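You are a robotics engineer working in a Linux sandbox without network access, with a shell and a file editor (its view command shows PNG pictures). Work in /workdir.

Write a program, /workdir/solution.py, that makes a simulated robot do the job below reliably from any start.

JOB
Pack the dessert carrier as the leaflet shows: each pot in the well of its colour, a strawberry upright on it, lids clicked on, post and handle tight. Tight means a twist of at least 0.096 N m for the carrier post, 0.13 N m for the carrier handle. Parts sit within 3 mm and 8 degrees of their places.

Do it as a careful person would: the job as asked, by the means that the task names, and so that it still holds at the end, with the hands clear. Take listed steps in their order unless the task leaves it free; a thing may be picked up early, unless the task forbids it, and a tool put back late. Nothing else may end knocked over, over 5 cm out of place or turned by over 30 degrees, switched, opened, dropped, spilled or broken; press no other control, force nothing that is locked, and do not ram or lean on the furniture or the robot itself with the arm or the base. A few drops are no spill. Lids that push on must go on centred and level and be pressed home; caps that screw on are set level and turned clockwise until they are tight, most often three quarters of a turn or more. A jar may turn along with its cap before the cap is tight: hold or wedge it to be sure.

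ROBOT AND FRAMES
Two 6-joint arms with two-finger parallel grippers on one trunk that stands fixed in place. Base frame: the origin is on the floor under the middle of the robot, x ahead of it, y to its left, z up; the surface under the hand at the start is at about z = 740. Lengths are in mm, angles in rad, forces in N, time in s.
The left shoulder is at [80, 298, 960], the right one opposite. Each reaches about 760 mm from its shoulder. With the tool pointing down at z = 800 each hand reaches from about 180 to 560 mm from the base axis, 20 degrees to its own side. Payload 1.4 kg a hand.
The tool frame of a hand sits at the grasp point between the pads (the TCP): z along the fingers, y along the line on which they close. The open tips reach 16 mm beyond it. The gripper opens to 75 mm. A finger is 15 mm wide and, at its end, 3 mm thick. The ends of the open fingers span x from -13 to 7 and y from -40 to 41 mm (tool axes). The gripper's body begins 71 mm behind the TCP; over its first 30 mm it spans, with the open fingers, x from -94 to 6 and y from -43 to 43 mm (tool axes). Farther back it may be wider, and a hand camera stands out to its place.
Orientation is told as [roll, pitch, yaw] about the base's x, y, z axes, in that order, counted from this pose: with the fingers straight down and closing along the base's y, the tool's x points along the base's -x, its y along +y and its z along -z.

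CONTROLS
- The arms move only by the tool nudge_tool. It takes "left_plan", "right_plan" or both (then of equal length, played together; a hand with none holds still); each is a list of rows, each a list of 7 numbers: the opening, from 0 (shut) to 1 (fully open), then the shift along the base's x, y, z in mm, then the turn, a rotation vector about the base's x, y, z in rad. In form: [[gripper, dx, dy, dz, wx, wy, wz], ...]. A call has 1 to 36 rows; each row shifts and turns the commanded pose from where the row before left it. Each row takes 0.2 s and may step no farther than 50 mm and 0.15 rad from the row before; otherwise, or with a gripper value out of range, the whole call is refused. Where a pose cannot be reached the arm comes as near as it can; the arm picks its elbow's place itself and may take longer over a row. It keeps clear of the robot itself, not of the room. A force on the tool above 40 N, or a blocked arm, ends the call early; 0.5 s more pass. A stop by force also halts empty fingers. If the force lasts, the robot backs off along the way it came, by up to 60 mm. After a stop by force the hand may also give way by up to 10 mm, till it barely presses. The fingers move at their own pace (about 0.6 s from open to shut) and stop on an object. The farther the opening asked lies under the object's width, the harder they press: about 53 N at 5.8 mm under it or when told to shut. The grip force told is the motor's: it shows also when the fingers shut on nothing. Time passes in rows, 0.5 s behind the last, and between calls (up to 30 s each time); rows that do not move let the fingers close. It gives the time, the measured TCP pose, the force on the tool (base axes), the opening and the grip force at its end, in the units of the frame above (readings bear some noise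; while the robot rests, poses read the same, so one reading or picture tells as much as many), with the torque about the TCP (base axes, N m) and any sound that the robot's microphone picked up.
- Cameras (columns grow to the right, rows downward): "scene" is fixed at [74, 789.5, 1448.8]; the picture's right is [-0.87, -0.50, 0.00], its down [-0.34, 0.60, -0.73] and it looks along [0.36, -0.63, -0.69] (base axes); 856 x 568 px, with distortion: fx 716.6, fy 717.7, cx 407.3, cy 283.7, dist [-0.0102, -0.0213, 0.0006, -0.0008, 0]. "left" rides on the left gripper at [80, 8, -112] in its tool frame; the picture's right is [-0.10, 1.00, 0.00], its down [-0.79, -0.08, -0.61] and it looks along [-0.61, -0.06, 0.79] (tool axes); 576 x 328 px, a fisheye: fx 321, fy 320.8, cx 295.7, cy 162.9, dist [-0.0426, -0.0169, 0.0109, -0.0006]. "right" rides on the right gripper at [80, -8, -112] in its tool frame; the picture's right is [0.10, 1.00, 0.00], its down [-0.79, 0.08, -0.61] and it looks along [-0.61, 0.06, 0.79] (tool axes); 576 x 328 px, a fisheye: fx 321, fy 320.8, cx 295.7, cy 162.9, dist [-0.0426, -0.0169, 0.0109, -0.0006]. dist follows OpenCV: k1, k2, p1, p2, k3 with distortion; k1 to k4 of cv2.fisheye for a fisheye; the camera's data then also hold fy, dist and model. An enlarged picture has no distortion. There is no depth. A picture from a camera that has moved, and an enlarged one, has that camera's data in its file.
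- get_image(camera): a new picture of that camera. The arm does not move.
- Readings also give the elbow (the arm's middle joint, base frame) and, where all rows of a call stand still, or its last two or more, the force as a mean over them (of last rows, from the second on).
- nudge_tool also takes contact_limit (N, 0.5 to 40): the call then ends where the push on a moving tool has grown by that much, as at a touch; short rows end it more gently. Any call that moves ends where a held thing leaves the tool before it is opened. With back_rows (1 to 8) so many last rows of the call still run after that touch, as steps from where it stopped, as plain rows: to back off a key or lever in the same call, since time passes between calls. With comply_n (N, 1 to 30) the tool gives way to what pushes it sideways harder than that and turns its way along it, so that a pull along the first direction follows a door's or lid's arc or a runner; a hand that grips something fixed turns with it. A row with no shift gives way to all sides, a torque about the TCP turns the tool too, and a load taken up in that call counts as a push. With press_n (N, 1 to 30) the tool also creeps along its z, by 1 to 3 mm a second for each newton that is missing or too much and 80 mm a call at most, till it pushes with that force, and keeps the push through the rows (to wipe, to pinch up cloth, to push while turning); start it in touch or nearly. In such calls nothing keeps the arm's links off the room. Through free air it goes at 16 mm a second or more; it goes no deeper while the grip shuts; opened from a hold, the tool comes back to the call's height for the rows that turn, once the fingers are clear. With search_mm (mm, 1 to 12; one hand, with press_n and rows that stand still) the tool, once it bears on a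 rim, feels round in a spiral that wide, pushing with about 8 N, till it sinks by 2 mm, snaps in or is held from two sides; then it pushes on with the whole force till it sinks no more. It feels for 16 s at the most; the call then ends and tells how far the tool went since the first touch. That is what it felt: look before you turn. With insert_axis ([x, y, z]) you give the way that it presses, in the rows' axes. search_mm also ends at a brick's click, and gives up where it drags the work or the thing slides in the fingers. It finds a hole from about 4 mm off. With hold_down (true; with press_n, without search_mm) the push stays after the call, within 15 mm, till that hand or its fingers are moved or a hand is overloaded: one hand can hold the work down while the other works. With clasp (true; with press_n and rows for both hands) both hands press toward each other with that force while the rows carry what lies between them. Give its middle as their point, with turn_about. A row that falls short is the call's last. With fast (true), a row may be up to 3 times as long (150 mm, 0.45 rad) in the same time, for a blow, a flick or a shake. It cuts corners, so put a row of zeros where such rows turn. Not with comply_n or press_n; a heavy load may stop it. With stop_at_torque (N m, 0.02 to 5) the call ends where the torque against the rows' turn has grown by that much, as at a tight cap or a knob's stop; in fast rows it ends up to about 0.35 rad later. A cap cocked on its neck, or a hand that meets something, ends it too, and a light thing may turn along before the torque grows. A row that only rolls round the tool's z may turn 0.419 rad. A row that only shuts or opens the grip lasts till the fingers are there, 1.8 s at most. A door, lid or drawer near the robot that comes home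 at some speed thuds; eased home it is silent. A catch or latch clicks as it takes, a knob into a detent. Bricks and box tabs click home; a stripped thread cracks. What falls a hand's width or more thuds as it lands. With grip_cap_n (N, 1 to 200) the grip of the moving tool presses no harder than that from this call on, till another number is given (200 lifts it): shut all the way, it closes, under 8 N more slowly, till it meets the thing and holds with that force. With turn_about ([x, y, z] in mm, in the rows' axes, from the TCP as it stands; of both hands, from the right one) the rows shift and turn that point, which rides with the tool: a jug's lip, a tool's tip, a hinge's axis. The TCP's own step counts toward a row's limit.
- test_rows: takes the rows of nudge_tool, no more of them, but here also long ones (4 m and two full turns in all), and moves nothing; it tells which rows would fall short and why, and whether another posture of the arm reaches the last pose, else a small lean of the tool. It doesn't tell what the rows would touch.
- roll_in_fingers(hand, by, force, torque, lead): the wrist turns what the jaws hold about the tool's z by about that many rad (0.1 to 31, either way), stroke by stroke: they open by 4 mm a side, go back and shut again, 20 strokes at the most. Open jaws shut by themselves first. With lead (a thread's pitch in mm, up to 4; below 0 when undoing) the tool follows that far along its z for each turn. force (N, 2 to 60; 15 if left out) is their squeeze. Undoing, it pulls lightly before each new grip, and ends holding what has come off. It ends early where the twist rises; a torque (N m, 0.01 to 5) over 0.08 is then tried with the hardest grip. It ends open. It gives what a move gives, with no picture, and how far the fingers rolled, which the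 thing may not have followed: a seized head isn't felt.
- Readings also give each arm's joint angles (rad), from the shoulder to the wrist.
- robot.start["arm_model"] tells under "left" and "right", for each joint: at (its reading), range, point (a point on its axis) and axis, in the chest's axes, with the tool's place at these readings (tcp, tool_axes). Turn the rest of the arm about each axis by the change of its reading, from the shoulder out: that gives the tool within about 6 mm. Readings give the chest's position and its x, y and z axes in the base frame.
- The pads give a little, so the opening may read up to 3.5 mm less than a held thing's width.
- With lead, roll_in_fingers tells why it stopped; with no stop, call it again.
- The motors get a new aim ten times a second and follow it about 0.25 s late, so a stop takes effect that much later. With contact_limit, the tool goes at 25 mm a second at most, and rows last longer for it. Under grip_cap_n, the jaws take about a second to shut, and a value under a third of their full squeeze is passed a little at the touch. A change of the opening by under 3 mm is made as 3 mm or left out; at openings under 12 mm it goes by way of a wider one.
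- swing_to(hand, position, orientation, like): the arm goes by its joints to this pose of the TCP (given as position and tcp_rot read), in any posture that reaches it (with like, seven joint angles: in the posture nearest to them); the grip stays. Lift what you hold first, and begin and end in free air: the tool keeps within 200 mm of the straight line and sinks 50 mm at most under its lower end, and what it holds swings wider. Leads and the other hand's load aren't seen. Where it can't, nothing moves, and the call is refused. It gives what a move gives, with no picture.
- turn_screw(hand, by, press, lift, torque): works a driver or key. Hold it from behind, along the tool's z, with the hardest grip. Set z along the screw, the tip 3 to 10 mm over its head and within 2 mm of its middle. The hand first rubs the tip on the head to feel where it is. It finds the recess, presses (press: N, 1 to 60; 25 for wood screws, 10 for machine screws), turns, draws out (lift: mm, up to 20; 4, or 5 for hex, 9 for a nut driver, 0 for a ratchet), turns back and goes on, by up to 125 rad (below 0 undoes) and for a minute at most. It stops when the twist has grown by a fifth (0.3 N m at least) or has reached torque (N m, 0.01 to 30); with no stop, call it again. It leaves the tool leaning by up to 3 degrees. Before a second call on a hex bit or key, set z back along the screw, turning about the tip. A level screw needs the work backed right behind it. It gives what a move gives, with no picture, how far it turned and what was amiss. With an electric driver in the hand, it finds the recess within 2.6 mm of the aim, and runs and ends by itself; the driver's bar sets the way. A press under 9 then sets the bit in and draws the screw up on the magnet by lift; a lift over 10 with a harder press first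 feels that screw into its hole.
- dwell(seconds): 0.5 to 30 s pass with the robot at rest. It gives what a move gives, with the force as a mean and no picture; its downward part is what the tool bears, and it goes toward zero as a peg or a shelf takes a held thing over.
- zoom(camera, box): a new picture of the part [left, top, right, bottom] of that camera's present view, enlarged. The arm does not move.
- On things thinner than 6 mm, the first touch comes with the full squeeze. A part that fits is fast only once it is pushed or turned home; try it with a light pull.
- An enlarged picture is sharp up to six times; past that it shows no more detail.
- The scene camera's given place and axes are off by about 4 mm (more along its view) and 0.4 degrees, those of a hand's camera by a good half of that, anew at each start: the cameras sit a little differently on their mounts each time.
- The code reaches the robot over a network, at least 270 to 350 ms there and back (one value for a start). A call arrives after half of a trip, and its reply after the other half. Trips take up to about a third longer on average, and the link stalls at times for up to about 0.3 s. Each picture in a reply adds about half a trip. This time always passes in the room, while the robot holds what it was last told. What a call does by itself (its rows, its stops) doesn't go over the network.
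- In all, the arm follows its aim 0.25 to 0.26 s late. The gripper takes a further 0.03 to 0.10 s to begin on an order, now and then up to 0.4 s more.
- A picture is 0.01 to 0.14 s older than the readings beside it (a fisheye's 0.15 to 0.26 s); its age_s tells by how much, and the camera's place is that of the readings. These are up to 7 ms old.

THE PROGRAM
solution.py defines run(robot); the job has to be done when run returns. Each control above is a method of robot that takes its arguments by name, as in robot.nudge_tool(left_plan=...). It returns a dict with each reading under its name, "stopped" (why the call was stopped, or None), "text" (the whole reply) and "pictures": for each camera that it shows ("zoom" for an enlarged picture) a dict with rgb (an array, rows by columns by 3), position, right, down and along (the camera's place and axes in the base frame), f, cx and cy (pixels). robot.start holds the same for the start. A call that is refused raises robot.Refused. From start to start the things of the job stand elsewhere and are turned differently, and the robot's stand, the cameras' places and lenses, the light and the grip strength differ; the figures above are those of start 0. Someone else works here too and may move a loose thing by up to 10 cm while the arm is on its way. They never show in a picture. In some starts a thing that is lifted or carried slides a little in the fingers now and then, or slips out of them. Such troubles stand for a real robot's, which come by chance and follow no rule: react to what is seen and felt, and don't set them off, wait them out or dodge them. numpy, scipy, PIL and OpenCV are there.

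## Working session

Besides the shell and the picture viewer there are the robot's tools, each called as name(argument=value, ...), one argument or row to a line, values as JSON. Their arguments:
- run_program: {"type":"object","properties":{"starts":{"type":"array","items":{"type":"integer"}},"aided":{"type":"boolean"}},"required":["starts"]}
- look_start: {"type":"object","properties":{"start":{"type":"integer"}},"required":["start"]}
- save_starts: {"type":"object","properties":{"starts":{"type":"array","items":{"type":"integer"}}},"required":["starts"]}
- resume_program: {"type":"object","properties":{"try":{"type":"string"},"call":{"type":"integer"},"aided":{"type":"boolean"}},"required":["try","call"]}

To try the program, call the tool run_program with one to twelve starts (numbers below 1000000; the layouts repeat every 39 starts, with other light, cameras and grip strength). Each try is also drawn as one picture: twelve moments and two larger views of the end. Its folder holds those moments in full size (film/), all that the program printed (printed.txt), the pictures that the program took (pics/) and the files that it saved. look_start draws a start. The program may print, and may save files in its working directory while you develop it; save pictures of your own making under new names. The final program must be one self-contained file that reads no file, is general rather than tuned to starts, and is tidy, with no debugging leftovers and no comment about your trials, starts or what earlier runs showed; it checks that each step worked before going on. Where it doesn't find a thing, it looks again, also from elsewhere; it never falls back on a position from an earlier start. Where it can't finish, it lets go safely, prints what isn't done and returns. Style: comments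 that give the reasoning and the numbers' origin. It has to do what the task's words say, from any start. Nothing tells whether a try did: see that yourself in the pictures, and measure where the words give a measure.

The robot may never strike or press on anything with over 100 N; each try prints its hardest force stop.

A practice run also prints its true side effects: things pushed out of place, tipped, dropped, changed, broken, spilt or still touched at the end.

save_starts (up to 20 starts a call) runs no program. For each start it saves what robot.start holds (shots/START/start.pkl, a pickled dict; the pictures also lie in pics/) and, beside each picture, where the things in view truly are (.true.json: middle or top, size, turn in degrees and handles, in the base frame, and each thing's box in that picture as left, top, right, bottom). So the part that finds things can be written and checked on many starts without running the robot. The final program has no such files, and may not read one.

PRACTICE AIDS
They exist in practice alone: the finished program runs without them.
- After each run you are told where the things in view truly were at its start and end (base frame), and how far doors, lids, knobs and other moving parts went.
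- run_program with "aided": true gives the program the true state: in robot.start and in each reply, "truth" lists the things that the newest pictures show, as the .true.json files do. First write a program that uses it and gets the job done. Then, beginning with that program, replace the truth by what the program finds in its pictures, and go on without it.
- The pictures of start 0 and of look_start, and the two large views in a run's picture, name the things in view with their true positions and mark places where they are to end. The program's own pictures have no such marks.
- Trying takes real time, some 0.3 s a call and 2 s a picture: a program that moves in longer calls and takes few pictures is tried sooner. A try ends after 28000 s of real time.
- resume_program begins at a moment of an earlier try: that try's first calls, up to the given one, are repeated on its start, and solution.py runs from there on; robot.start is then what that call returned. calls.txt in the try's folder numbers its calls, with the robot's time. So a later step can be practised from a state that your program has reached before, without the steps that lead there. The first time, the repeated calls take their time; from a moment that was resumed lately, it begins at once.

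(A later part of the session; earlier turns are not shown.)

```bash
cd /workdir && wc -l src/*.py && cat src/a_geom.py src/c_arm.py
```

```text
    80 src/a_geom.py
   277 src/b_vision.py
   375 src/c_arm.py
   182 src/d_things.py
   257 src/e_world.py
   477 src/f_hands.py
   275 src/g_job.py
    70 src/h_run.py
  1993 total
import functools
import itertools
from typing import NamedTuple

import cv2
import numpy as np
from scipy.ndimage import gaussian_filter1d, map_coordinates
from scipy.optimize import least_squares
from scipy.spatial.transform import Rotation

TABLE = 740.0
UP = np.array([0.0, 0.0, 1.0])
DOWN_AXES = np.diag([-1.0, 1.0, -1.0])  # tool axes at roll = pitch = yaw = 0


# ------------------------------------------------------------------ geometry

def rot(vector):
    return cv2.Rodrigues(np.asarray(vector, float))[0]


def rotvec(matrix):
    return Rotation.from_matrix(matrix).as_rotvec()


def pose(position=(0, 0, 0), axes=None):
    out = np.eye(4)
    out[:3, 3] = position
    if axes is not None:
        out[:3, :3] = axes
    return out


def inv(frame):
    return pose(-frame[:3, :3].T @ frame[:3, 3], frame[:3, :3].T)


def apply(frame, points):
    return np.asarray(points, float) @ frame[:3, :3].T + frame[:3, 3]


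def nudged(frame, step):
    """The frame shifted by step[:3] and turned by step[3:] about its own origin, in outer axes."""
    return pose(frame[:3, 3] + step[:3], rot(step[3:]) @ frame[:3, :3])


def shifted(frame, shift):
    return pose(frame[:3, 3] + shift, frame[:3, :3])


def gap(frame, origin):
    """The step that takes origin to frame."""
    return np.r_[frame[:3, 3] - origin[:3, 3], rotvec(frame[:3, :3] @ origin[:3, :3].T)]


def upright(x, y, z=TABLE, yaw=0.0):
    return pose((x, y, z), rot(yaw * UP))


def yaw_of(frame):
    return np.arctan2(frame[1, 0], frame[0, 0])


def hand_axes(yaw, lean=0.0):
    """Tool axes: yaw about the vertical; lean > 0 points the fingers away from the camera."""
    return rot(yaw * UP) @ rot([0, -lean, 0]) @ DOWN_AXES


def wrap(angle, period=2 * np.pi):
    return (angle + period / 2) % period - period / 2


def norm(vector):
    return np.linalg.norm(vector, axis=-1)


def heading(angle):
    return np.array([np.cos(angle), np.sin(angle), 0.0])


# ---------------------------------------------------------------------- arms

# Link lengths as robot.start["arm_model"] gives them, with all joints at zero.
SHOULDER_OUT, UPPER_ARM, FOREARM, ELBOW_KINK, WRIST = 20.0, 264.0, 252.24, 0.2402, 74.0
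TCP_FROM_WRIST = np.array([44.0, 0.0, 166.3])
JOINTS = [0, 1, 3, 4, 5, 6]  # of the seven readings; the third is fixed
YAW, SHOULDER, ELBOW, PITCH, SWING, ROLL = range(6)
STIFFNESS = np.array([80.0, 80.0, 80.0, 10.0, 10.0, 10.0])  # N m/rad, from the sag under a known load
OPEN = 75.0

# The true hand is not where it is read. Its error is modelled by joint offsets, joint sag per N m
# and a shift and tilt of the arm's foot; these are their expected sizes.
ERROR_SPREAD = np.array([0.04] * 6 + [0.004, 0.004, 0.012, 0.012] + [3.0] * 3 + [0.012] * 3)

# Friction leaves a joint behind its command by (1, load, way, way * |load|) times these, in rad.
LAG_GUESS = 1e-3 * np.array([[0, 0, 6, 0], [0, 0, 10, 1.6], [2, 0, 11, 0], [0, 0, 10, 0], [0, 0, 10, 0], [0, 0, 9, 0]])
LAG_SPREAD = 1e-3 * np.array([[1, 1, 2, 1], [4, 0.6, 4, 0.5], [4, 0.6, 4, 0.5], [3, 3, 4, 3], [3, 3, 4, 3], [2, 1, 4, 1]])


class Trouble(Exception):
    """A step did not work."""


def turns(axis, angles):
    return Rotation.from_rotvec(np.outer(np.ravel(angles), np.eye(3)[axis])).as_matrix().reshape(*np.shape(angles), 3, 3)


def finger(width, side):
    """The corners of a finger's tip, middle and root sections (x from, x to, thickness, z), from its silhouette."""
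    sections = ((-4.6, 6.9, 2.9, 15.7), (-26, 6.5, 7.8, -10.5), (-46, 7, 22, -45), (-62, 7, 26, -50), (-66, 7, 26, -66))
    return np.array([[(x, side * (width / 2 + y), z) for x in (back, front) for y in (0.15, thick)]
                     for back, front, thick, z in sections])


def hand_screens(width):
    """What the hand hides from its own camera."""
    pieces = [Body(np.vstack(finger(width, side)[k:k + n]), ("black", "grey"), count=40)
              for side in (1, -1) for k, n in ((0, 2), (1, 2), (2, 3))]
    return pieces + [Body(rounded_box((51, 56, 20), 1, (-42, 0, -81)), None)]


class Arm:
    """One arm: its kinematics, its calibration and moves that make up for joint friction."""

    def __init__(self, robot, name):
        self.robot, self.name, self.side = robot, name, 1 if name == "right" else -1
        model = robot.start["arm_model"][name]
        self.limits = np.array(model["range"])[JOINTS] + [0.04, -0.04]
        self.limits[ELBOW, 0] = 0.55  # short of the straight arm, where small steps need great joint moves
        self.root = np.array([*model["point"][0][:2], robot.start["chest position"][2]])
        self.errors, self.sightings = np.zeros(len(ERROR_SPREAD)), []
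        self.lags, self.lag_model = [[] for _ in JOINTS], LAG_GUESS.copy()
        self.read(robot.start)
        self.command, self.way, self.bias = self.q.copy(), np.zeros(6), np.zeros(6)
        self.opening, self.table, self.held, self.parked = min(self.width, OPEN), None, None, False
        self.mount = inv(self.forward(self.q)) @ camera_pose(robot.start["pictures"][name])

    # -- kinematics

    def forward(self, q):
        """The tool's pose for joint angles, as the robot reckons it."""
        q = np.moveaxis(np.asarray(q, float), -1, 0)
        upper, fore, pitch = q[1], q[1] + q[2] - ELBOW_KINK, q[1] + q[2] + q[3]
        out = SHOULDER_OUT + UPPER_ARM * np.sin(upper) + FOREARM * np.sin(fore) + WRIST * np.sin(pitch)
        up = UPPER_ARM * np.cos(upper) + FOREARM * np.cos(fore) + WRIST * np.cos(pitch)
        yaw = self.side * q[0]
        frame = np.zeros((*np.shape(out), 4, 4))
        frame[..., :3, :3] = (turns(2, yaw) @ turns(1, pitch) @ turns(0, self.side * (q[4] - np.pi / 2))
                              @ turns(2, self.side * q[5]))
        wrist = self.root + np.stack([out * np.cos(yaw), out * np.sin(yaw), up], -1)
        frame[..., :3, 3], frame[..., 3, 3] = wrist + frame[..., :3, :3] @ TCP_FROM_WRIST, 1
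        return frame

    def wrist_angles(self, yaw, axes):
        local = turns(2, -yaw) @ axes
        return (np.arctan2(-local[..., 0, 2], -local[..., 2, 2]) + np.pi,
                np.pi / 2 - self.side * np.arcsin(local[..., 1, 2].clip(-1, 1)),
                self.side * np.arctan2(local[..., 1, 0], local[..., 1, 1]))

    def backward(self, frame):
        x, y, z = np.moveaxis(frame[..., :3, 3] - frame[..., :3, :3] @ TCP_FROM_WRIST - self.root, -1, 0)
        yaw = np.arctan2(y, x)
        pitch, swing, roll = self.wrist_angles(yaw, frame[..., :3, :3])
        out, up = np.hypot(x, y) - SHOULDER_OUT - WRIST * np.sin(pitch), z - WRIST * np.cos(pitch)
        bend = np.arccos(np.clip((out ** 2 + up ** 2 - UPPER_ARM ** 2 - FOREARM ** 2) / (2 * UPPER_ARM * FOREARM), -1, 1))
        upper = np.arctan2(out, up) - np.arctan2(FOREARM * np.sin(bend), UPPER_ARM + FOREARM * np.cos(bend))
        return np.stack([self.side * yaw, upper, bend + ELBOW_KINK, pitch - upper - bend - ELBOW_KINK, swing, roll], -1)

    @staticmethod
    def loads(q):
        """Rough gravity torques (N m) on the joints, for links of about a kilogram each."""
        q = np.moveaxis(np.asarray(q, float), -1, 0)
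        pitch = q[1] + q[2] + q[3]
        hand = np.sin(pitch) * (1.0 + 0.6 * np.sin(q[4]))
        elbow = 5.2 * np.sin(q[1] + q[2] - ELBOW_KINK) + hand
        return np.stack([0 * hand, 8.5 * np.sin(q[1]) + elbow, elbow, hand, 0.6 * np.cos(pitch) * np.cos(q[4]), 0 * hand], -1)

    def bends(self, q, errors):
        return errors[:6] + self.loads(q) * np.r_[0, errors[6:10], 0]

    def foot(self, errors):
        return nudged(pose(self.root), errors[10:]) @ pose(-self.root)

    def tool(self, q=None, errors=None):
        """Where the tool truly is."""
        q, errors = self.q if q is None else q, self.errors if errors is None else errors
        return self.foot(errors) @ self.forward(q + self.bends(q, errors))

    def solve(self, frame):
        """The joint readings at which the tool truly is at frame."""
        true = self.backward(inv(self.foot(self.errors)) @ frame)
        return true - self.bends(true - self.bends(true, self.errors), self.errors)

    def room(self, q):
        """How far the joints are from their limits; negative where a pose is out of reach."""
        return np.minimum(q - self.limits[:, 0], self.limits[:, 1] - q).min(-1)

    def slopes(self, q, point=(0, 0, 0), model=None):
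        """Shift of a point of the tool, and the tool's turn, per rad of each joint."""
        frames = (model or self.tool)(q + 1e-5 * np.vstack([np.zeros(6), np.eye(6)])) @ pose(point)
        return np.stack([gap(frame, frames[0]) for frame in frames[1:]], 1) / 1e-5

    # -- readings and rows

    def read(self, reply):
        """Blend the joint readings (good to 0.8 mrad) with the tool's (0.2 mm, 0.5 mrad)."""
        q = np.array(reply[self.name + "_joint angles"])[JOINTS]
        frame = pose(reply[self.name + "_position"],
                     Rotation.from_euler("xyz", reply[self.name + "_tcp_rot"]).as_matrix() @ DOWN_AXES)
        weight = np.array([4e-3] * 3 + [1.6] * 3)
        slopes = self.slopes(q, model=self.forward) * weight[:, None]
        self.q = q + np.linalg.solve(slopes.T @ slopes + np.eye(6), slopes.T @ (gap(frame, self.forward(q)) * weight))
        self.width, self.squeeze = reply[self.name + "_width"], reply[self.name + "_gripper_force"]
        self.force = np.array(reply.get(self.name + "_mean force", reply[self.name + "_force"]))
        self.torque = np.array(reply[self.name + "_torque"])
        self.reply = reply

    def send(self, commands, still=2, **options):
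        """Command a series of joint angles, one to a row; False if the robot stopped early."""
        rows, last = [], self.forward(self.command)
        for frame in self.forward(commands):
            step = gap(frame, last)
            parts = int(max(norm(step[:3]) / 49.5, norm(step[3:]) / 0.149)) + 1
            rows += [step / parts] * parts
            last = frame
        rows = [[self.opening / OPEN, *map(float, row)] for row in rows + [np.zeros(6)] * still]
        for first in range(0, len(rows), 36):
            self.read(self.robot.nudge_tool(**{self.name + "_plan": rows[first:first + 36]}, **options))
            if self.reply["stopped"]:
                self.resync()
                return False
        self.command = np.array(commands[-1])
        return True

    def resync(self):
        """After a stop the robot's commanded pose is unknown: give it a known one, where the arm is."""
        reply = self.reply
        self.command, self.way, self.bias = self.q.copy(), np.zeros(6), np.zeros(6)
        frame = self.forward(self.q)
        angles = Rotation.from_matrix(frame[:3, :3] @ DOWN_AXES).as_euler("xyz")
        try:
            self.read(self.robot.swing_to(hand=self.name, position=frame[:3, 3].tolist(), orientation=angles.tolist(),
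                                          like=list(reply[self.name + "_joint angles"])))
        except self.robot.Refused:
            pass
        self.reply = reply

    # -- friction

    def lag_terms(self, q, way):
        load = self.loads(q)
        return np.stack([np.ones(6), load, way, way * abs(load)], -1)

    def lag(self, q, way):
        return (self.lag_terms(q, way) * self.lag_model).sum(1)

    def learn_lag(self, moved):
        """Refit the friction of the joints that have just slid to rest in free air."""
        terms = self.lag_terms(self.q, self.way)
        for k in np.flatnonzero(moved):
            lag = self.command[k] - self.q[k]
            if abs(lag - terms[k] @ self.lag_model[k]) < 0.025:
                self.lags[k] = self.lags[k][-40:] + [np.r_[terms[k] * LAG_SPREAD[k], lag - terms[k] @ LAG_GUESS[k]]]
                data = np.array(self.lags[k]) / 0.003
                change = np.linalg.solve(data[:, :4].T @ data[:, :4] + np.eye(4), data[:, :4].T @ data[:, 4])
                self.lag_model[k] = LAG_GUESS[k] + change * LAG_SPREAD[k]

    def follow(self, path, free=True, extra=0.0, **options):
        """Go through joint angles, each joint's command leading it by its friction, plus `extra`."""
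        commands, reached, slid, bias = [], self.q.copy(), np.zeros(6), self.bias
        for q, more in zip(path, np.broadcast_to(extra, np.shape(path))):
            moves = abs(q - reached) > 5e-4
            way = np.where(moves, np.sign(q - reached), self.way)
            slid = np.where(way == self.way, slid, 0) + abs(q - reached) * moves
            # A joint that goes on the way it came keeps, for a while, the lag that it was seen to have.
            bias = np.where(way == self.way, bias, 0) * np.exp(-abs(q - reached) / 0.3)
            self.way, reached = way, np.where(moves, q, reached)
            # A joint that is to stay is commanded to the middle of its friction, where it sticks best.
            commands.append(reached + self.lag(reached, way * (slid > 0)) + bias * (slid > 0) + more)
        before = self.q
        done = self.send(np.array(commands), **options)
        self.bias = bias * done
        if done and free:
            self.learn_lag(slid > 0.012)
            seen = (self.command - self.q - self.lag(self.q, self.way)).clip(-0.02, 0.02)
            # Half of a slid joint's lag beyond the model is chance; that of a stuck joint is all real.
            stuck = abs(self.q - before) < 0.0015
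            self.bias = np.where(slid > 0, np.where(stuck, np.where(seen * self.way > 0, seen, bias), (seen + bias) / 2), bias)
        return done

    def glide(self, *legs, speed=46.0, **options):
        """Follow lines of joint angles at up to `speed` mm a row, easing in and out of each."""
        steps = [self.q]
        for leg in legs:
            path = np.vstack([steps[-1], leg])
            frames = self.forward(path)
            turn = Rotation.from_matrix(frames[1:, :3, :3] @ frames[:-1, :3, :3].transpose(0, 2, 1)).magnitude()
            rows = np.r_[0, np.cumsum(np.maximum(norm(np.diff(frames[:, :3, 3], axis=0)) / speed, turn / 0.135) + 1e-9)]
            count = np.arange(int(rows[-1]) + 3 if rows[-1] > 0.01 else 1)
            marks = np.cumsum(np.minimum(np.minimum((count + 1) / 2, (len(count) - count) ** 1.5 / 6), 1))
            steps += list(np.stack([np.interp(marks * rows[-1] / marks[-1], rows, angle) for angle in path.T], 1))
        return self.follow(np.array(steps[1:]), **options)

    # -- moves

    def line(self, start, end):
        """Joint angles along a straight line between two poses of the tool."""
        step = gap(end, start)
        shares = np.linspace(0, 1, int(max(norm(step[:3]) / 8, norm(step[3:]) / 0.05)) + 2)[1:]
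        return self.solve(np.array([nudged(start, share * step) for share in shares]))

    def sweep(self, start, end):
        """Joint angles from one posture to another, with the hand kept level in between."""
        shares = np.linspace(0, 1, int(abs(end - start).max() / 0.04) + 2)[1:, None]
        path = start + shares * (end - start)
        axes = self.forward(path)[:, :3, :3]
        up = np.einsum("nij,nj->ni", axes, (1 - shares) * self.forward(start)[2, :3] + shares * axes[-1, 2])
        axes = Rotation.from_rotvec(np.cross(up / norm(up)[:, None], UP)).as_matrix() @ axes
        pitch, swing, roll = self.wrist_angles(self.side * path[:, YAW], axes)
        path[:, PITCH:] = np.c_[pitch - path[:, SHOULDER] - path[:, ELBOW], swing, roll]
        return path.clip(*(self.limits + [-0.03, 0.03]).T)

    def above(self, frame, height):
        """The pose raised to a height, and drawn in or pushed out until it is within reach."""
        if height <= frame[2, 3]:
            return frame
        out = (frame[:3, 3] - self.root) * [1, 1, 0]
        shifts = [UP * (height - frame[2, 3]) * rise + out / norm(out) * reach
                  for rise in (1, 0.7, 0.4) for reach in sorted(range(-160, 100, 10), key=abs)]
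        frames = np.array([shifted(frame, shift) for shift in shifts] + [frame])
        return frames[np.argmax(np.r_[self.room(self.solve(frames))[:-1] > 0, True])]

    def nearest(self, target, point=(0, 0, 0), tilt=0.02, height=0.3):
        """Joint angles that bring a point of the tool to its place at the target pose, moving few joints.

        The wrist's joints stop more exactly than the great ones, so they do the work as long as the
        tool's attitude stays within `tilt` and the point's height within `height`.
        """
        goal, weight = target @ pose(point), np.array([1, 1, 0.3 / height, 5, 5, 5])
        for joints in ([PITCH, SWING], [PITCH, SWING, ROLL], [SHOULDER, PITCH, SWING], [SHOULDER, PITCH, SWING, ROLL],
                       [YAW, SHOULDER, PITCH, SWING, ROLL], [SHOULDER, ELBOW, PITCH, SWING, ROLL]):
            q = self.q.copy()
            for _ in range(3):
                miss = gap(goal, self.tool(q) @ pose(point))
                q[joints] += np.linalg.lstsq(self.slopes(q, point)[:, joints] * weight[:, None], miss * weight, rcond=None)[0]
            miss = gap(goal, self.tool(q) @ pose(point))
            if (norm(miss[:2]) < 0.3 and abs(miss[2]) < height and norm(miss[3:5]) < tilt and abs(miss[5]) < 0.04
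                    and self.room(q) > -0.03):
                return q
        return self.solve(target)

    def settle(self, target, point=(0, 0, 0), within=0.8, tilt=0.02, height=2.5, tries=4):
        """Correct the pose until the point is within so many mm of its place; gives the remaining miss."""
        for left in range(tries, -1, -1):
            miss = gap(target @ pose(point), self.tool() @ pose(point))
            if left == 0 or (norm(miss[:2]) < within and abs(miss[2]) < height + 0.5 and norm(miss[3:5]) < 1.3 * tilt
                             and abs(miss[5]) < 0.06):
                return miss
            self.glide([self.nearest(target, point, tilt, height)], speed=8)

    def dipped(self, point, height):
        """The joint angles at which the shoulder alone has brought a point of the tool to a height."""
        q = self.q.copy()
        for _ in range(3):
            q[SHOULDER] += (height - apply(self.tool(q), point)[2]) / self.slopes(q, point)[2, SHOULDER]
        return q

    def aim(self, point, goal, within):
        """Steer with the wrist until the shoulder alone will bring a point of the tool down onto a goal.

        Every joint that slides stops a millimetre or so off, so the last move is left to a single one.
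        """
        for left in range(6, -1, -1):
            low = self.dipped(point, goal[2])
            miss, slopes = (goal - apply(self.tool(low), point))[:2], self.slopes(low, point)
            say("aim", miss)  # DEV
            if norm(miss) < within * (1.5 if left < 3 else 1) or not left:
                return
            wrist = slopes[:, [PITCH, SWING]]
            step = np.linalg.solve((wrist - np.outer(slopes[:, SHOULDER], wrist[2] / slopes[2, SHOULDER]))[:2], miss)
            q = self.q.copy()
            q[[PITCH, SWING]] += step * (abs(step) > 0.35 * abs(step).max())
            self.follow([q])

    def dip(self, point, height, force=0.0):
        """Bring a point of the tool to a height with the shoulder alone, or press with a force short of it."""
        q = self.dipped(point, height)
        path = np.linspace(self.q, q, 4)[1:]
        return self.follow(path, not force, np.outer([0, 0.5, 1], self.push(q, force, point)))

    def sunk(self, point, goal):
        """Joint angles that take a point of the tool down to a goal; the wrist steers, so no great joint turns back."""
        q = self.q.copy()
        for _ in range(3):
            miss, slopes = goal - apply(self.tool(q), point), self.slopes(q, point)
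            q += np.linalg.solve(slopes, [0, 0, miss[2], 0, 0, 0]) * [0, 1, 1, 1, 0, 0]
            q[[PITCH, SWING]] += np.linalg.solve(slopes[:2, [PITCH, SWING]], miss[:2])
        return q

    def push(self, q, force, point):
        """What to add to a command so that a point of the tool presses down with a force."""
        return -self.slopes(q, point)[2] / 1000 * force / STIFFNESS

    def grip(self, opening, force=200.0):
        """Move the fingers, pressing with no more than `force`."""
        self.opening = float(np.clip(opening, 0, OPEN))
        self.send([self.command], still=0, grip_cap_n=force)
        for _ in range(6):
            before = self.width
            if abs(self.width - self.opening) < 2:
                break
            self.send([self.command], still=0)
            if abs(self.width - before) < 0.5 and self.squeeze > 0.3 * min(force, 10):
                break

    def rest(self):
        """Take the friction's lead out of the command, so that nothing pulls on what the hand touches."""
        return self.follow([self.q], free=False, still=0)

    # -- the camera

    def look(self):
        picture = self.robot.get_image(camera=self.name)["pictures"][self.name]
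        view = View(picture, self.tool() @ self.mount)
        view.arm, view.q, view.opening = self, self.q.copy(), self.width
        self.mask(view)
        self.table = view.classify(self.table).table
        return view

    def mask(self, view):
        view.hidden[:] = 0
        for body in hand_screens(view.opening):
            outline = view.pixels(apply(inv(self.mount), body.outline(self.mount[:3, 3])[0]))
            cv2.fillPoly(view.hidden, [np.rint(outline).astype(np.int32)], 1)
        view.hidden = cv2.dilate(view.hidden, np.ones((7, 7), np.uint8))

    def calibrate_mount(self, views):
        """Find where the camera sits on the hand from the outline of the open fingers."""
        screens = hand_screens(OPEN)
        edges, rest = [screens[k] for k in (0, 1, 3, 4)], Body(rounded_box((60, 80, 25), 1, (-50, 0, -67)), None)
        for view in views:
            view.hidden[:] = 0
        fit = Fit(lambda x: [(view, inv(nudged(self.mount, x)), edges, edges + [rest]) for view in views],
                  np.zeros(6), [2.5] * 3 + [0.003] * 3, (12, 6, 3, 2))
        if fit.support > 0.5:
            self.mount = nudged(self.mount, fit.x)
        for view in views:
            self.mask(view)


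def camera_pose(picture):
    return pose(picture["position"],
                Rotation.from_matrix(np.array([picture["right"], picture["down"], picture["along"]]).T).as_matrix())
```

```bash
cd /workdir && cat src/d_things.py
```

```text
# -------------------------------------------------------------------- things

GRID_STEP = 4.0
GRID = np.stack(np.meshgrid(np.arange(100, 920, GRID_STEP), np.arange(-800, 800, GRID_STEP), indexing="ij"), -1)


@functools.lru_cache(20)
def grid_pixels(view, camera, height):
    eye = np.frombuffer(camera).reshape(4, 4)[:3, 3]
    uv = view.project(np.dstack([GRID, np.full(GRID.shape[:2], TABLE + height)])).astype(np.float32)
    near = norm(GRID - eye[:2]) < 1.9 * (eye[2] - TABLE - height)  # not at a grazing angle
    return uv, (view.visible(uv) & near).astype(np.float32)


def ground(view, names, height):
    """The share of some colours over the grid, taken to lie at a height above the table, and where it is in view."""
    uv, seen = grid_pixels(view, view.frame.tobytes(), height)
    return view.share(names, uv) * seen, seen


def largest_patch(mask):
    _, labels, stats, _ = cv2.connectedComponentsWithStats(mask.astype(np.uint8))
    return mask & (labels == 1 + np.argmax(np.r_[stats[1:, cv2.CC_STAT_AREA], 0]))


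def average(image, kernel):
    return cv2.filter2D(image, -1, kernel, borderType=cv2.BORDER_CONSTANT)


def around(reach):
    steps = np.arange(-int(reach / GRID_STEP), int(reach / GRID_STEP) + 1) * GRID_STEP
    return np.stack(np.meshgrid(steps, steps, indexing="ij"), -1)


def ring(inner, outer):
    return lambda at: (norm(at) >= inner) & (norm(at) <= outer)


def patch(half_x, half_y, x=0, y=0):
    return lambda at: (abs(at - (x, y)) <= (half_x, half_y)).all(-1)


def border(half_x, half_y, width):
    return lambda at: patch(half_x + width, half_y + width)(at) & ~patch(half_x, half_y)(at)


class Kind:
    """A kind of thing. Its frame is in the middle of its underside, z up as it stands when packed.

    bodies give its outline and solids what it hides. marks are (height, region, colours, weight):
    the weighted shares of colours in regions of level planes add up to about 1 where it stands.
    """

    def __init__(self, name, number, radius, height, bodies, marks, solids=None, period=None, rests=np.eye(4), stacked=False):
        self.name, self.number, self.radius, self.height = name, number, radius, height
        self.bodies, self.marks, self.period, self.rests, self.kernels = bodies, marks, period, rests, None
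        self.solids = solids or [Body(lathe([(radius, 0), (radius, height)]))]
        self.own_screens = bodies if stacked else []

    def spot(self, view, least=0.5):
        """The places in a view that match the marks, best first."""
        cells = np.argwhere(ground(view, self.marks[0][2], self.marks[0][0])[0] > 0.5)
        if len(cells) < 5:
            return []
        area = around(1.45 * self.radius + 28)
        crop = tuple(slice(max(low - len(area), 0), high + len(area)) for low, high in zip(cells.min(0), cells.max(0)))
        maps = [[one[crop] for one in ground(view, names, height)] for height, _, names, _ in self.marks]
        yaws = np.linspace(0, self.period, int(self.period * self.radius / 12), endpoint=False) if self.period else [0.0]
        if self.kernels is None:
            self.kernels = np.array([[region(area @ rot(yaw * UP)[:2, :2]) for _, region, _, _ in self.marks]
                                     for yaw in yaws], np.float32)
            self.kernels /= self.kernels.sum((2, 3), keepdims=True)
        # A first, rough score over all yaws at once picks the places worth a closer look.
        rough, grid, found = self.score(maps, self.kernels.mean(0)), GRID[crop], []
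        for _ in range(self.number + 1):
            cell = np.array(np.unravel_index(rough.argmax(), rough.shape))
            if rough[tuple(cell)] < (0.1 if self.period else least):
                break
            rough[norm(grid - grid[tuple(cell)]) < max(1.5 * self.radius, 30)] = 0
            slack = int(self.radius / 3 / GRID_STEP) if self.period else 0
            window, near = (tuple(slice(max(c - reach, 0), c + reach + 1) for c in cell)
                            for reach in (len(area) // 2 + slack, slack))
            scores, part = np.zeros((len(yaws), *rough.shape), np.float32), [(a[window], b[window]) for a, b in maps]
            for score, kernels in zip(scores, self.kernels):
                score[window] = self.score(part, kernels)
            scores = scores[(slice(None), *near)]
            k, row, column = np.unravel_index(scores.argmax(), scores.shape)
            if scores.max() > least:
                found.append((float(scores.max()), upright(*grid[near][row, column], yaw=yaws[k]) @ self.rests))
        return sorted(found, key=lambda one: -one[0])

    def score(self, maps, kernels):
        return sum(mark[3] * average(share, kernel) / np.maximum(average(seen, kernel), 0.6)
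                   for (share, seen), mark, kernel in zip(maps, self.marks, kernels))


# Sizes in mm, measured in close pictures.
PLATE_HALF, PLATE_TOP, RING_TOP, STUD_TOP = 95.0, 16.0, 28.3, 28.0
WELLS = np.array([(47.35, 47.35, PLATE_TOP), (-47.35, 47.35, PLATE_TOP), (-47.35, -47.35, PLATE_TOP), (47.35, -47.35, PLATE_TOP)])
FLUFF_TOP, POST_SHOULDER, BOARD_TOP, MAT_TOP, PEG_OFFSET = 51.5, 93.0, 8.0, 6.0, 75.0
STEM, BAR_MIDDLE = 26.5, 35.2

RING_COLOURS = FLAVOURS + ("floor",)
WOOD, METAL, GLOOM = ("wood", "yellow"), ("white", "grey", "black", "brown"), ("black", "grey")
RINGS = [Body(lathe([(32.95, 0), (32.95, 11.7), (32.35, 12.3)], well), RING_COLOURS, ("white",), 48) for well in WELLS]
HOLES = [Hole(lathe([(27.8, 0), (27.8, 9.4), (30.8, 12.3)], well), ("white",), RING_COLOURS, 36) for well in WELLS]
PLATE = Body(rounded_box((PLATE_HALF, PLATE_HALF, 8), 3.4, (0, 0, 8)), ("white",), ("table",), 80)


def on_rings(at):
    return abs(norm(abs(at) - WELLS[0, :2]) - 30) < 5


BASE = Kind("base", 1, 95, RING_TOP, [PLATE] + RINGS + HOLES,
            [(20, on_rings, RING_COLOURS, 0.7), (20, lambda at: patch(92, 92)(at) & ~on_rings(at), ("white",), 0.6),
             (20, lambda at: patch(92, 92)(at) & ~on_rings(at), RING_COLOURS + ("table", "wood"), -0.6),
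             (20, border(100, 100, 10), ("white",), -0.3)], [PLATE] + RINGS, np.pi / 2)
POTS = {colour: Kind(colour + " pot", 1, 27, 60, [Body(lathe([(24.9, FLUFF_TOP)]), (colour,), faint=True)],
                     [(50, ring(0, 23), (colour,), 0.85), (28, ring(0, 20), (colour,), 0.3),
                      (50, ring(29, 40), (colour,), -0.5), (0, ring(50, 55), (colour,), -0.7)])
        for colour in FLAVOURS}
PACK = Kind("cool pack", 1, 27, 68,
            [Body(lathe([(24, 0), (27.1, 3), (27.1, 65.2), (24, 68.3)]), ("blue",), count=70),
             Hole(lathe([(9.7, 68.3)]), None, ("blue",), 24, faint=True)],
            [(66, ring(12, 25), ("blue",), 0.6), (4, ring(0, 24), ("blue",), 0.5), (66, ring(30, 40), ("blue",), -0.4)])
BERRY = Kind("strawberry", 4, 14, 30,
             [Body(lathe([(6, 0), (12, 4.5), (13.6, 10.5), (12.3, 17.6), (7.9, 24.5), (2, 30)]), ("red",), count=40)],
             [(14, ring(0, 11), ("red",), 1.0), (14, ring(22, 32), ("red", "pink", "white"), -1.0)])
LID = Kind("lid", 4, 30.5, 38,
           [Body(lathe([(31, 0), (31, 8), (30, 9)]), ("white",)), Hole(lathe([(28.4, 0), (23.8, 7.7)]), None, ("white",), 36)],
           [(7, ring(24, 30), ("white",), 1.2), (7, ring(0, 18), ("white",), -0.6), (7, ring(35, 42), ("white",), -0.6)],
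           [Body(lathe([(30.5, 0), (30.5, 9)])), Body(lathe([(25, 9), (24, 30), (12, 38)]))])
DISC = Kind("keeper disc", 1, 82, 18,
            [Body(lathe([(82.4, 0), (82.4, 3.5)]), WOOD, count=90), Body(lathe([(16, 17.5)]), WOOD, count=30, faint=True),
             Hole(lathe([(4.3, 17.5)]), None, WOOD, 12, faint=True)],
            [(4, ring(50, 80), WOOD, 1.0), (4, ring(86, 104), WOOD, -1.5)],
            [Body(lathe([(82, 0), (82, 4)])), Body(lathe([(16, 4), (16, 18)]))])
POST = Kind("post", 1, 9, 121,
            [Body(lathe([(3.7, 100), (3.7, 120), (3, 121)]), METAL, count=30, faint=True),
             Body(lathe([(7.6, 0), (9, 1.5), (9, 91.5), (7.6, POST_SHOULDER)]), count=60)],
            [(8, ring(10, 22), ("green",), 0.55), (124, ring(0, 4), METAL, 0.25), (113, ring(0, 4), METAL, 0.25),
             (101, ring(0, 8), METAL, 0.35), (116, ring(17, 22), METAL, -0.5)],
            [Body(lathe([(9, 0), (9, POST_SHOULDER)])), Body(lathe([(4, POST_SHOULDER), (4, 121)]))],
            rests=pose((0, 0, BOARD_TOP)), stacked=True)
HANDLE_BODIES = [Body(rounded_box((36.3, 10.1, 8.8), 6, (0, 0, BAR_MIDDLE)), GLOOM),
                 Body(lathe([(10.9, 0), (10.9, STEM)]), GLOOM, count=36)]
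HANDLE = Kind("handle", 1, 36, 44, HANDLE_BODIES,
              [(40, patch(33, 7), GLOOM, 1.0), (40, border(42, 26, 10), GLOOM, -0.7)], HANDLE_BODIES, np.pi, stacked=True)
# A lying handle's frame is under the middle of its bar; its thicker stem tips it by 3 degrees.
HANDLE_LYING = pose((0, -35, 11), rot([-np.radians(93), 0, 0]))
LAID_BODIES = [Body(apply(HANDLE_LYING, body.points), GLOOM, count=body.count) for body in HANDLE_BODIES]
LAID_HANDLE = Kind("handle", 1, 36, 22, LAID_BODIES,
                   [(11, patch(33, 7, 0, 10), GLOOM, 0.7), (11, patch(8, 10, 0, -12), GLOOM, 0.4),
                    (11, border(44, 30, 10), GLOOM, -0.9),
                    (11, lambda at: patch(9, 9, 28, -18)(at) | patch(9, 9, -28, -18)(at), GLOOM, -0.3)],
                   LAID_BODIES, 2 * np.pi, pose((0, 11, 0)), stacked=True)
KINDS = [POST, PACK, *POTS.values(), BERRY, LID, DISC, LAID_HANDLE]

# What makes a sighting: the least score of the marks, and share and number of outline points found.
PROOF = {**dict.fromkeys(KINDS, (0.6, 0.45, 14)), **dict.fromkeys(POTS.values(), (0.72, 0.6, 20)),
         POST: (0.9, 0.52, 24), HANDLE: (0.6, 0.6, 30), LAID_HANDLE: (0.6, 0.65, 30)}


def placed(bodies, frame):
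    return [Body(apply(frame, body.points)) for body in bodies]


def locate(view, kind, frame, spread, reaches=(8, 4, 2.5, 2), screens=()):
    """Fit a thing's outline to a view, from a guess of its pose; screens are bodies, in the room, that may hide it.

    spread tells how far off the guess may be: sideways and in height (mm), in tilt and in yaw (rad).
    """
    screens, to_camera = placed(screens, inv(frame)) + kind.own_screens, inv(view.frame)
    sideways, height, tilt, yaw = spread
    fit = Fit(lambda x: [(view, to_camera @ nudged(frame, x), kind.bodies, screens)], np.zeros(6),
              [sideways, sideways, height, tilt, tilt, yaw if kind.period else 1e-6], reaches)
    fit.frame = nudged(frame, fit.x)
    return fit


def proven(kind, fit):
    return fit.support > PROOF[kind][1] and fit.count >= PROOF[kind][2]
```

```bash
cd /workdir && cat src/e_world.py
```

```text
# --------------------------------------------------------------- calibration

def calibrate(arms, base):
    """Fit both arms' error models to all the sightings of the base; gives its pose."""
    size = len(ERROR_SPREAD)
    data = [[np.array(column) for column in zip(*arm.sightings)] for arm in arms]

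    def residuals(x):
        place, out = upright(*x[-3:-1], yaw=x[-1]), [x[:-3]]
        for k, arm in enumerate(arms):
            if arm.sightings:
                q, in_camera, whiten = data[k]
                seen = arm.tool(q, x[k * size:(k + 1) * size] * ERROR_SPREAD) @ arm.mount @ in_camera
                miss = np.c_[(seen - place)[:, :3, 3], rotvec(seen[:, :3, :3] @ place[:3, :3].T)]
                out.append(np.einsum("nij,nj->ni", whiten, miss).ravel())
        return np.concatenate(out)

    first = np.r_[np.ravel([arm.errors / ERROR_SPREAD for arm in arms]), base[:2, 3], yaw_of(base)]
    x = least_squares(residuals, first, loss="soft_l1", f_scale=2.0, x_scale="jac", max_nfev=15).x
    for k, arm in enumerate(arms):
        arm.errors = x[k * size:(k + 1) * size] * ERROR_SPREAD
    return upright(*x[-3:-1], yaw=x[-1])


def note_sighting(view, frame, cover):
    """Keep a sighting of the base; joint play adds about 0.8 mm and 3 mrad to the fit's own doubt."""
    whiten = np.linalg.inv(np.linalg.cholesky(cover + np.diag([0.8, 0.8, 0.6, 0.003, 0.003, 0.003]) ** 2))
    view.arm.sightings.append((view.q, inv(view.frame) @ frame, whiten))


# ----------------------------------------------------------------- obstacles

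# The slab on which the arms stand overhangs the table; its size is measured in pictures.
SLAB_FRONT = 160.0
SLAB = Body(rounded_box((120, 430, 30), 0.5, (SLAB_FRONT - 120, 0, 830)), GLOOM, ("table", "floor", "wood", "white", "pink"), 300)


def column(body):
    """An upright prism, with a rounded rectangle for its ground plan, that holds the body."""
    flat = body.points[:, :2].astype(np.float32)
    centre, size, degrees = cv2.minAreaRect(flat)
    spare = size[0] * size[1] - cv2.contourArea(cv2.convexHull(flat))
    corner = min(np.sqrt(max(spare, 0) / (4 - np.pi)), min(size) / 2)
    return np.array(centre), rot(np.radians(degrees) * UP)[:2, :2], np.array(size) / 2 - corner, corner, body.points[:, 2].max()


def beside(points, column):
    """How far points (x, y) lie outside a column's ground plan."""
    centre, axes, half, corner, _ = column
    local = abs((points - centre) @ axes) - half
    return norm(np.maximum(local, 0)) + np.minimum(local.max(-1), 0) - corner


def box_points(low, high, step):
    grid = np.stack(np.meshgrid(*(np.linspace(a, b, int((b - a) / step) + 2) for a, b in zip(low, high))), -1).reshape(-1, 3)
    return grid[((grid == low) | (grid == high)).any(1)]


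def hand_points(opening):
    """Points on the fingers, the gripper's body and motor, and the camera with its bracket, as pictures show them."""
    fingers = np.array([a + share * (b - a) for side in (1, -1) for a, b in itertools.pairwise(finger(opening, side))
                        for share in np.linspace(0, 1, int((a[0, 2] - b[0, 2]) / 9) + 1, endpoint=False)])
    root = box_points((-95, opening / 2, -66), (-76, opening / 2 + 26, -50), 30)
    camera = apply(pose((88, 0, -122), rot([0, np.pi / 4, 0])), box_points((-12, -13, -12), (12, 13, 12), 20))
    return np.vstack([fingers.reshape(-1, 3), (fingers[:, :2] + fingers[:, 2:]).reshape(-1, 3) / 2, root, root * [1, -1, 1],
                      box_points((-94, -43, -101), (7, 43, -66), 18), box_points((-74, -30, -200), (-14, 30, -125), 40),
                      box_points((8, -13, -128), (72, 13, -117), 27), camera])


WRIST_MOTOR = box_points((-146, -33, -203), (-84, 33, -133), 34)  # juts out, and does not roll with the tool


# ----------------------------------------------------------------- the world

FARTHEST = 730.0  # from an arm's foot: nothing that lies further off can be a part of the job


class Thing:
    """A thing on the table, as far as the pictures bear it out, or in a hand, or packed."""

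    def __init__(self, kind, frame, doubt):
        self.kind, self.frame, self.doubt, self.trust = kind, frame, doubt, 0.0
        self.view, self.latest = None, frame  # the last view of it, and its pose by that view alone
        self.hold = None  # its pose in the tool's frame, while it is held
        self.seat = None  # its pose in the base's frame, once it is packed

    def solids(self):
        return placed(self.kind.solids, self.frame)

    def middle(self):
        return apply(self.frame, UP * self.kind.height / 2)


class World:
    """Where everything is."""

    def __init__(self, robot):
        self.robot, self.arms = robot, [Arm(robot, name) for name in ("left", "right")]
        self.base, self.kinds = None, list(KINDS)
        self.sighted, self.packed = [], []
        self.bare, self.green = np.zeros((2, *GRID.shape[:2]), np.float32)  # where table and board have been seen
        self.votes = np.zeros((len(WELLS), len(FLAVOURS)))  # for each well's colour
        self.slab, self.scenery = pose(), np.full(GRID.shape[:2], np.inf)

    def wanted(self, kind):
        """How many things of a kind should be lying on the table."""
        taken = self.packed + [arm.held for arm in self.arms if arm.held]
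        return kind.number - sum(thing.kind.name == kind.name for thing in taken)

    def loose(self, *kinds):
        """The best attested things on the table."""
        return [thing for kind in kinds or self.kinds for thing in
                sorted((one for one in self.sighted if one.kind is kind), key=lambda one: -one.trust)[:max(self.wanted(kind), 0)]]

    def solids(self, without=()):
        things = self.loose() + self.packed + ([self.base] if self.base else [])
        return [body for thing in things if thing not in without for body in thing.solids()]

    def columns(self, without=()):
        feet = [Body(lathe([(50, -100), (50, 40)], arm.root)) for arm in self.arms]
        return [column(body) for body in self.solids(without) + self.board() + placed([SLAB], self.slab) + feet]

    def clearance(self, arm, q, points, columns, enough=30.0):
        """For each posture of an arm: how near its wrist and some points of its tool come to anything."""
        parts = ((arm.tool(q), points), (arm.tool(q * (np.arange(6) != ROLL)), WRIST_MOTOR))
        points = np.concatenate([one @ np.swapaxes(at[..., :3, :3], -1, -2) + at[..., None, :3, 3] for at, one in parts], -2)
        x, y, z = np.moveaxis(points, -1, 0)
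        cell = np.moveaxis(((points[..., :2] - GRID[0, 0]) / GRID_STEP).astype(int).clip(0, np.array(GRID.shape[:2]) - 1), -1, 0)
        least = np.minimum(3 * (z - TABLE), enough)  # flat tops are known better than the places of things
        least = np.minimum(least, np.maximum(self.scenery[tuple(cell)], z - TABLE - 300))
        for one in columns:
            reach = abs(one[1]) @ one[2] + one[3] + enough
            near = (z < one[4] + enough) & (abs(x - one[0][0]) < reach[0]) & (abs(y - one[0][1]) < reach[1])
            if near.any():
                side, over = beside(points[near, :2], one), (z[near] - one[4]) * (3 if one[4] < TABLE + 10 else 1)
                least[near] = np.minimum(least[near], np.where(np.minimum(side, over) > 0, np.hypot(side, over), np.maximum(side, over)))
        return least.min(-1)

    def screens(self, view, point, reach, without=()):
        """The solids that may hide something within reach of a point."""
        eye, found = view.frame[:3, 3], []
        held = view.arm.held
        solids = self.solids(without) + ([] if held in (None, *without) else placed(held.kind.solids, view.arm.tool(view.q) @ held.hold))
        for body in solids:
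            middle = body.points.mean(0)
            share = (middle - eye) @ (point - eye) / norm(point - eye) ** 2
            if 0 < share < 1 and norm(eye + share * (point - eye) - middle) < reach + norm(body.points - middle).max():
                found.append(body)
        return found + placed([SLAB], self.slab) * bool(eye[0] < self.slab[0, 3] + SLAB_FRONT)

    def sight(self, view, thing, spread, screens=()):
        """Fit a thing to a view, from where it is thought to be."""
        screens = [*screens, *self.screens(view, thing.middle(), thing.kind.radius, [thing, self.base])]
        return locate(view, thing.kind, thing.frame, spread, screens=screens)

    def forget(self, thing):
        self.sighted = [one for one in self.sighted if one is not thing]

    def move_base(self, frame):
        self.base.frame = frame
        for thing in self.packed:
            thing.frame = frame @ thing.seat

    def note_wells(self, view, base):
        """Count the colours on the wells' rings while they are empty; older views fade, as the base may turn."""
        if not any(thing.kind in POTS.values() for thing in self.packed):
            uv = view.project(apply(base, [lathe([(31.5, 12)], well) for well in WELLS]))
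            self.votes = 0.7 * self.votes + np.transpose([(view.share((name,), uv) * view.visible(uv)).sum(1) for name in FLAVOURS])

    def well(self, colour):
        """The well of a colour, by the order of the four that the pictures bear out best."""
        order = max(itertools.permutations(range(len(WELLS))), key=lambda order: self.votes[order, range(len(WELLS))].sum())
        return WELLS[order[FLAVOURS.index(colour)]]

    def note_bare(self, view):
        self.bare = np.maximum(self.bare, ground(view, ("table",), 0)[0])
        self.green = np.maximum(self.green, ground(view, ("green",), BOARD_TOP)[0])

    def board(self):
        """The green board that the post comes on, and its two pegs; nothing if it has not been seen."""
        cells = GRID[largest_patch(cv2.erode(self.green, np.ones((3, 3))) > 0.5)]
        if len(cells) < 250:
            return []
        centre, axes, half = column(Body(np.c_[cells, cells[:, 0]]))[:3]
        along = axes[:, half.argmax()]
        frame = upright(*centre, yaw=np.arctan2(along[1], along[0]))
        return placed([Body(rounded_box((100, 35, 4), 1, (0, 0, 4)))]
                      + [Body(lathe([(5, 8), (5, 22)], (x, 0, 0))) for x in (-PEG_OFFSET, PEG_OFFSET)], frame)

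    def table_top(self):
        """The bare table on the grid, without stray patches of its colour."""
        _, labels, stats, _ = cv2.connectedComponentsWithStats((self.bare > 0.5).astype(np.uint8))
        return (labels > 0) & (stats[labels, cv2.CC_STAT_AREA] > 0.1 * (labels > 0).sum())

    def map_scenery(self):
        """Great patches at the back where no table shows are the leaflet and the like: note how far away they are."""
        top = self.table_top()
        unknown = ~top & np.maximum.accumulate(top)
        for one in self.columns():
            unknown &= beside(GRID, one) > 25
        great = cv2.morphologyEx(unknown.astype(np.uint8), cv2.MORPH_OPEN, ring(0, 60)(around(60)).astype(np.uint8))
        self.scenery = cv2.distanceTransform(1 - great, cv2.DIST_L2, 5) * GRID_STEP

    def observe(self, view):
        """Bring the map of loose things up to date with a view."""
        self.note_bare(view)
        eye, plate = view.frame[:3, 3], column(self.base.solids()[0])
        table = GRID[self.table_top()].astype(np.float32)
        for kind in filter(self.wanted, self.kinds):
            for score, frame in kind.spot(view, PROOF[kind][0]):
                if (not within(table, frame[None, :2, 3])[0] or (kind in POTS.values() and beside(frame[:2, 3], plate) < 10)
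                        or min(norm(frame[:2, 3] - arm.root[:2]) for arm in self.arms) > FARTHEST):
                    continue
                known = [one for one in self.sighted if one.kind is kind and norm(one.frame[:2, 3] - frame[:2, 3]) < 26 + 0.3 * kind.radius]
                frame = self.supported(view, kind, frame)
                screens = self.screens(view, apply(frame, UP * kind.height / 2), kind.radius, known)
                fit = locate(view, kind, frame, (6, 1.5, 0.005, 0.1), (6, 4, 2.5), screens)
                if proven(kind, fit):
                    ray = fit.frame[:3, 3] - eye
                    doubt = 0.01 * norm(ray) ** 2 / abs(ray[2]) * np.sqrt(sum(body.count for body in kind.bodies) / fit.count)
                    self.merge(known[0] if known else None, Thing(kind, fit.frame, doubt), view)
            for thing in [one for one in self.sighted if one.kind is kind and one.view is not view]:
                middle = thing.middle()
                rim = middle + lathe([(kind.radius + 10, 0)])[::9]
                if (norm(middle - eye) < 480 and view.visible(view.project(rim)).all()
                        and not any(body.covers(eye, rim).any() for body in self.screens(view, middle, kind.radius, [thing]))):
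                    thing.trust -= 1.5
                    if thing.trust <= 0:
                        self.forget(thing)

    def merge(self, known, seen, view):
        if known is None:
            known = seen
            self.sighted.append(seen)
        else:
            step = gap(seen.frame, known.frame)
            if seen.kind.period:
                step[5] = wrap(step[5], seen.kind.period)
            # The nearer picture counts for much more, since its errors are not independent of the others'.
            share = known.doubt ** 4 / (known.doubt ** 4 + seen.doubt ** 4)
            known.frame, known.doubt = nudged(known.frame, share * step), min(known.doubt, seen.doubt)
        known.trust, known.view, known.latest = min(known.trust + 1, 2.5), view, seen.frame

    def supported(self, view, kind, frame):
        """A spotted thing's pose, drawn up the line of sight if it turns out to rest on the slate or the board."""
        ray = view.frame[:3, 3] - frame[:3, 3]
        if kind is BERRY:
            higher = shifted(frame, ray * MAT_TOP / ray[2])
            uv = view.project(higher[:3, 3] + lathe([(18, 0)]))
            dark, table = (view.share(names, uv).mean() for names in (GLOOM, ("table",)))
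            return higher if dark > table else frame
        if kind is LAID_HANDLE:
            higher = shifted(frame, ray * BOARD_TOP / ray[2])
            weight = apply(higher, (0, -7, 0))[:2]
            return higher if any(beside(weight, column(body)) < 3 for body in self.board()) else frame
        return frame
```

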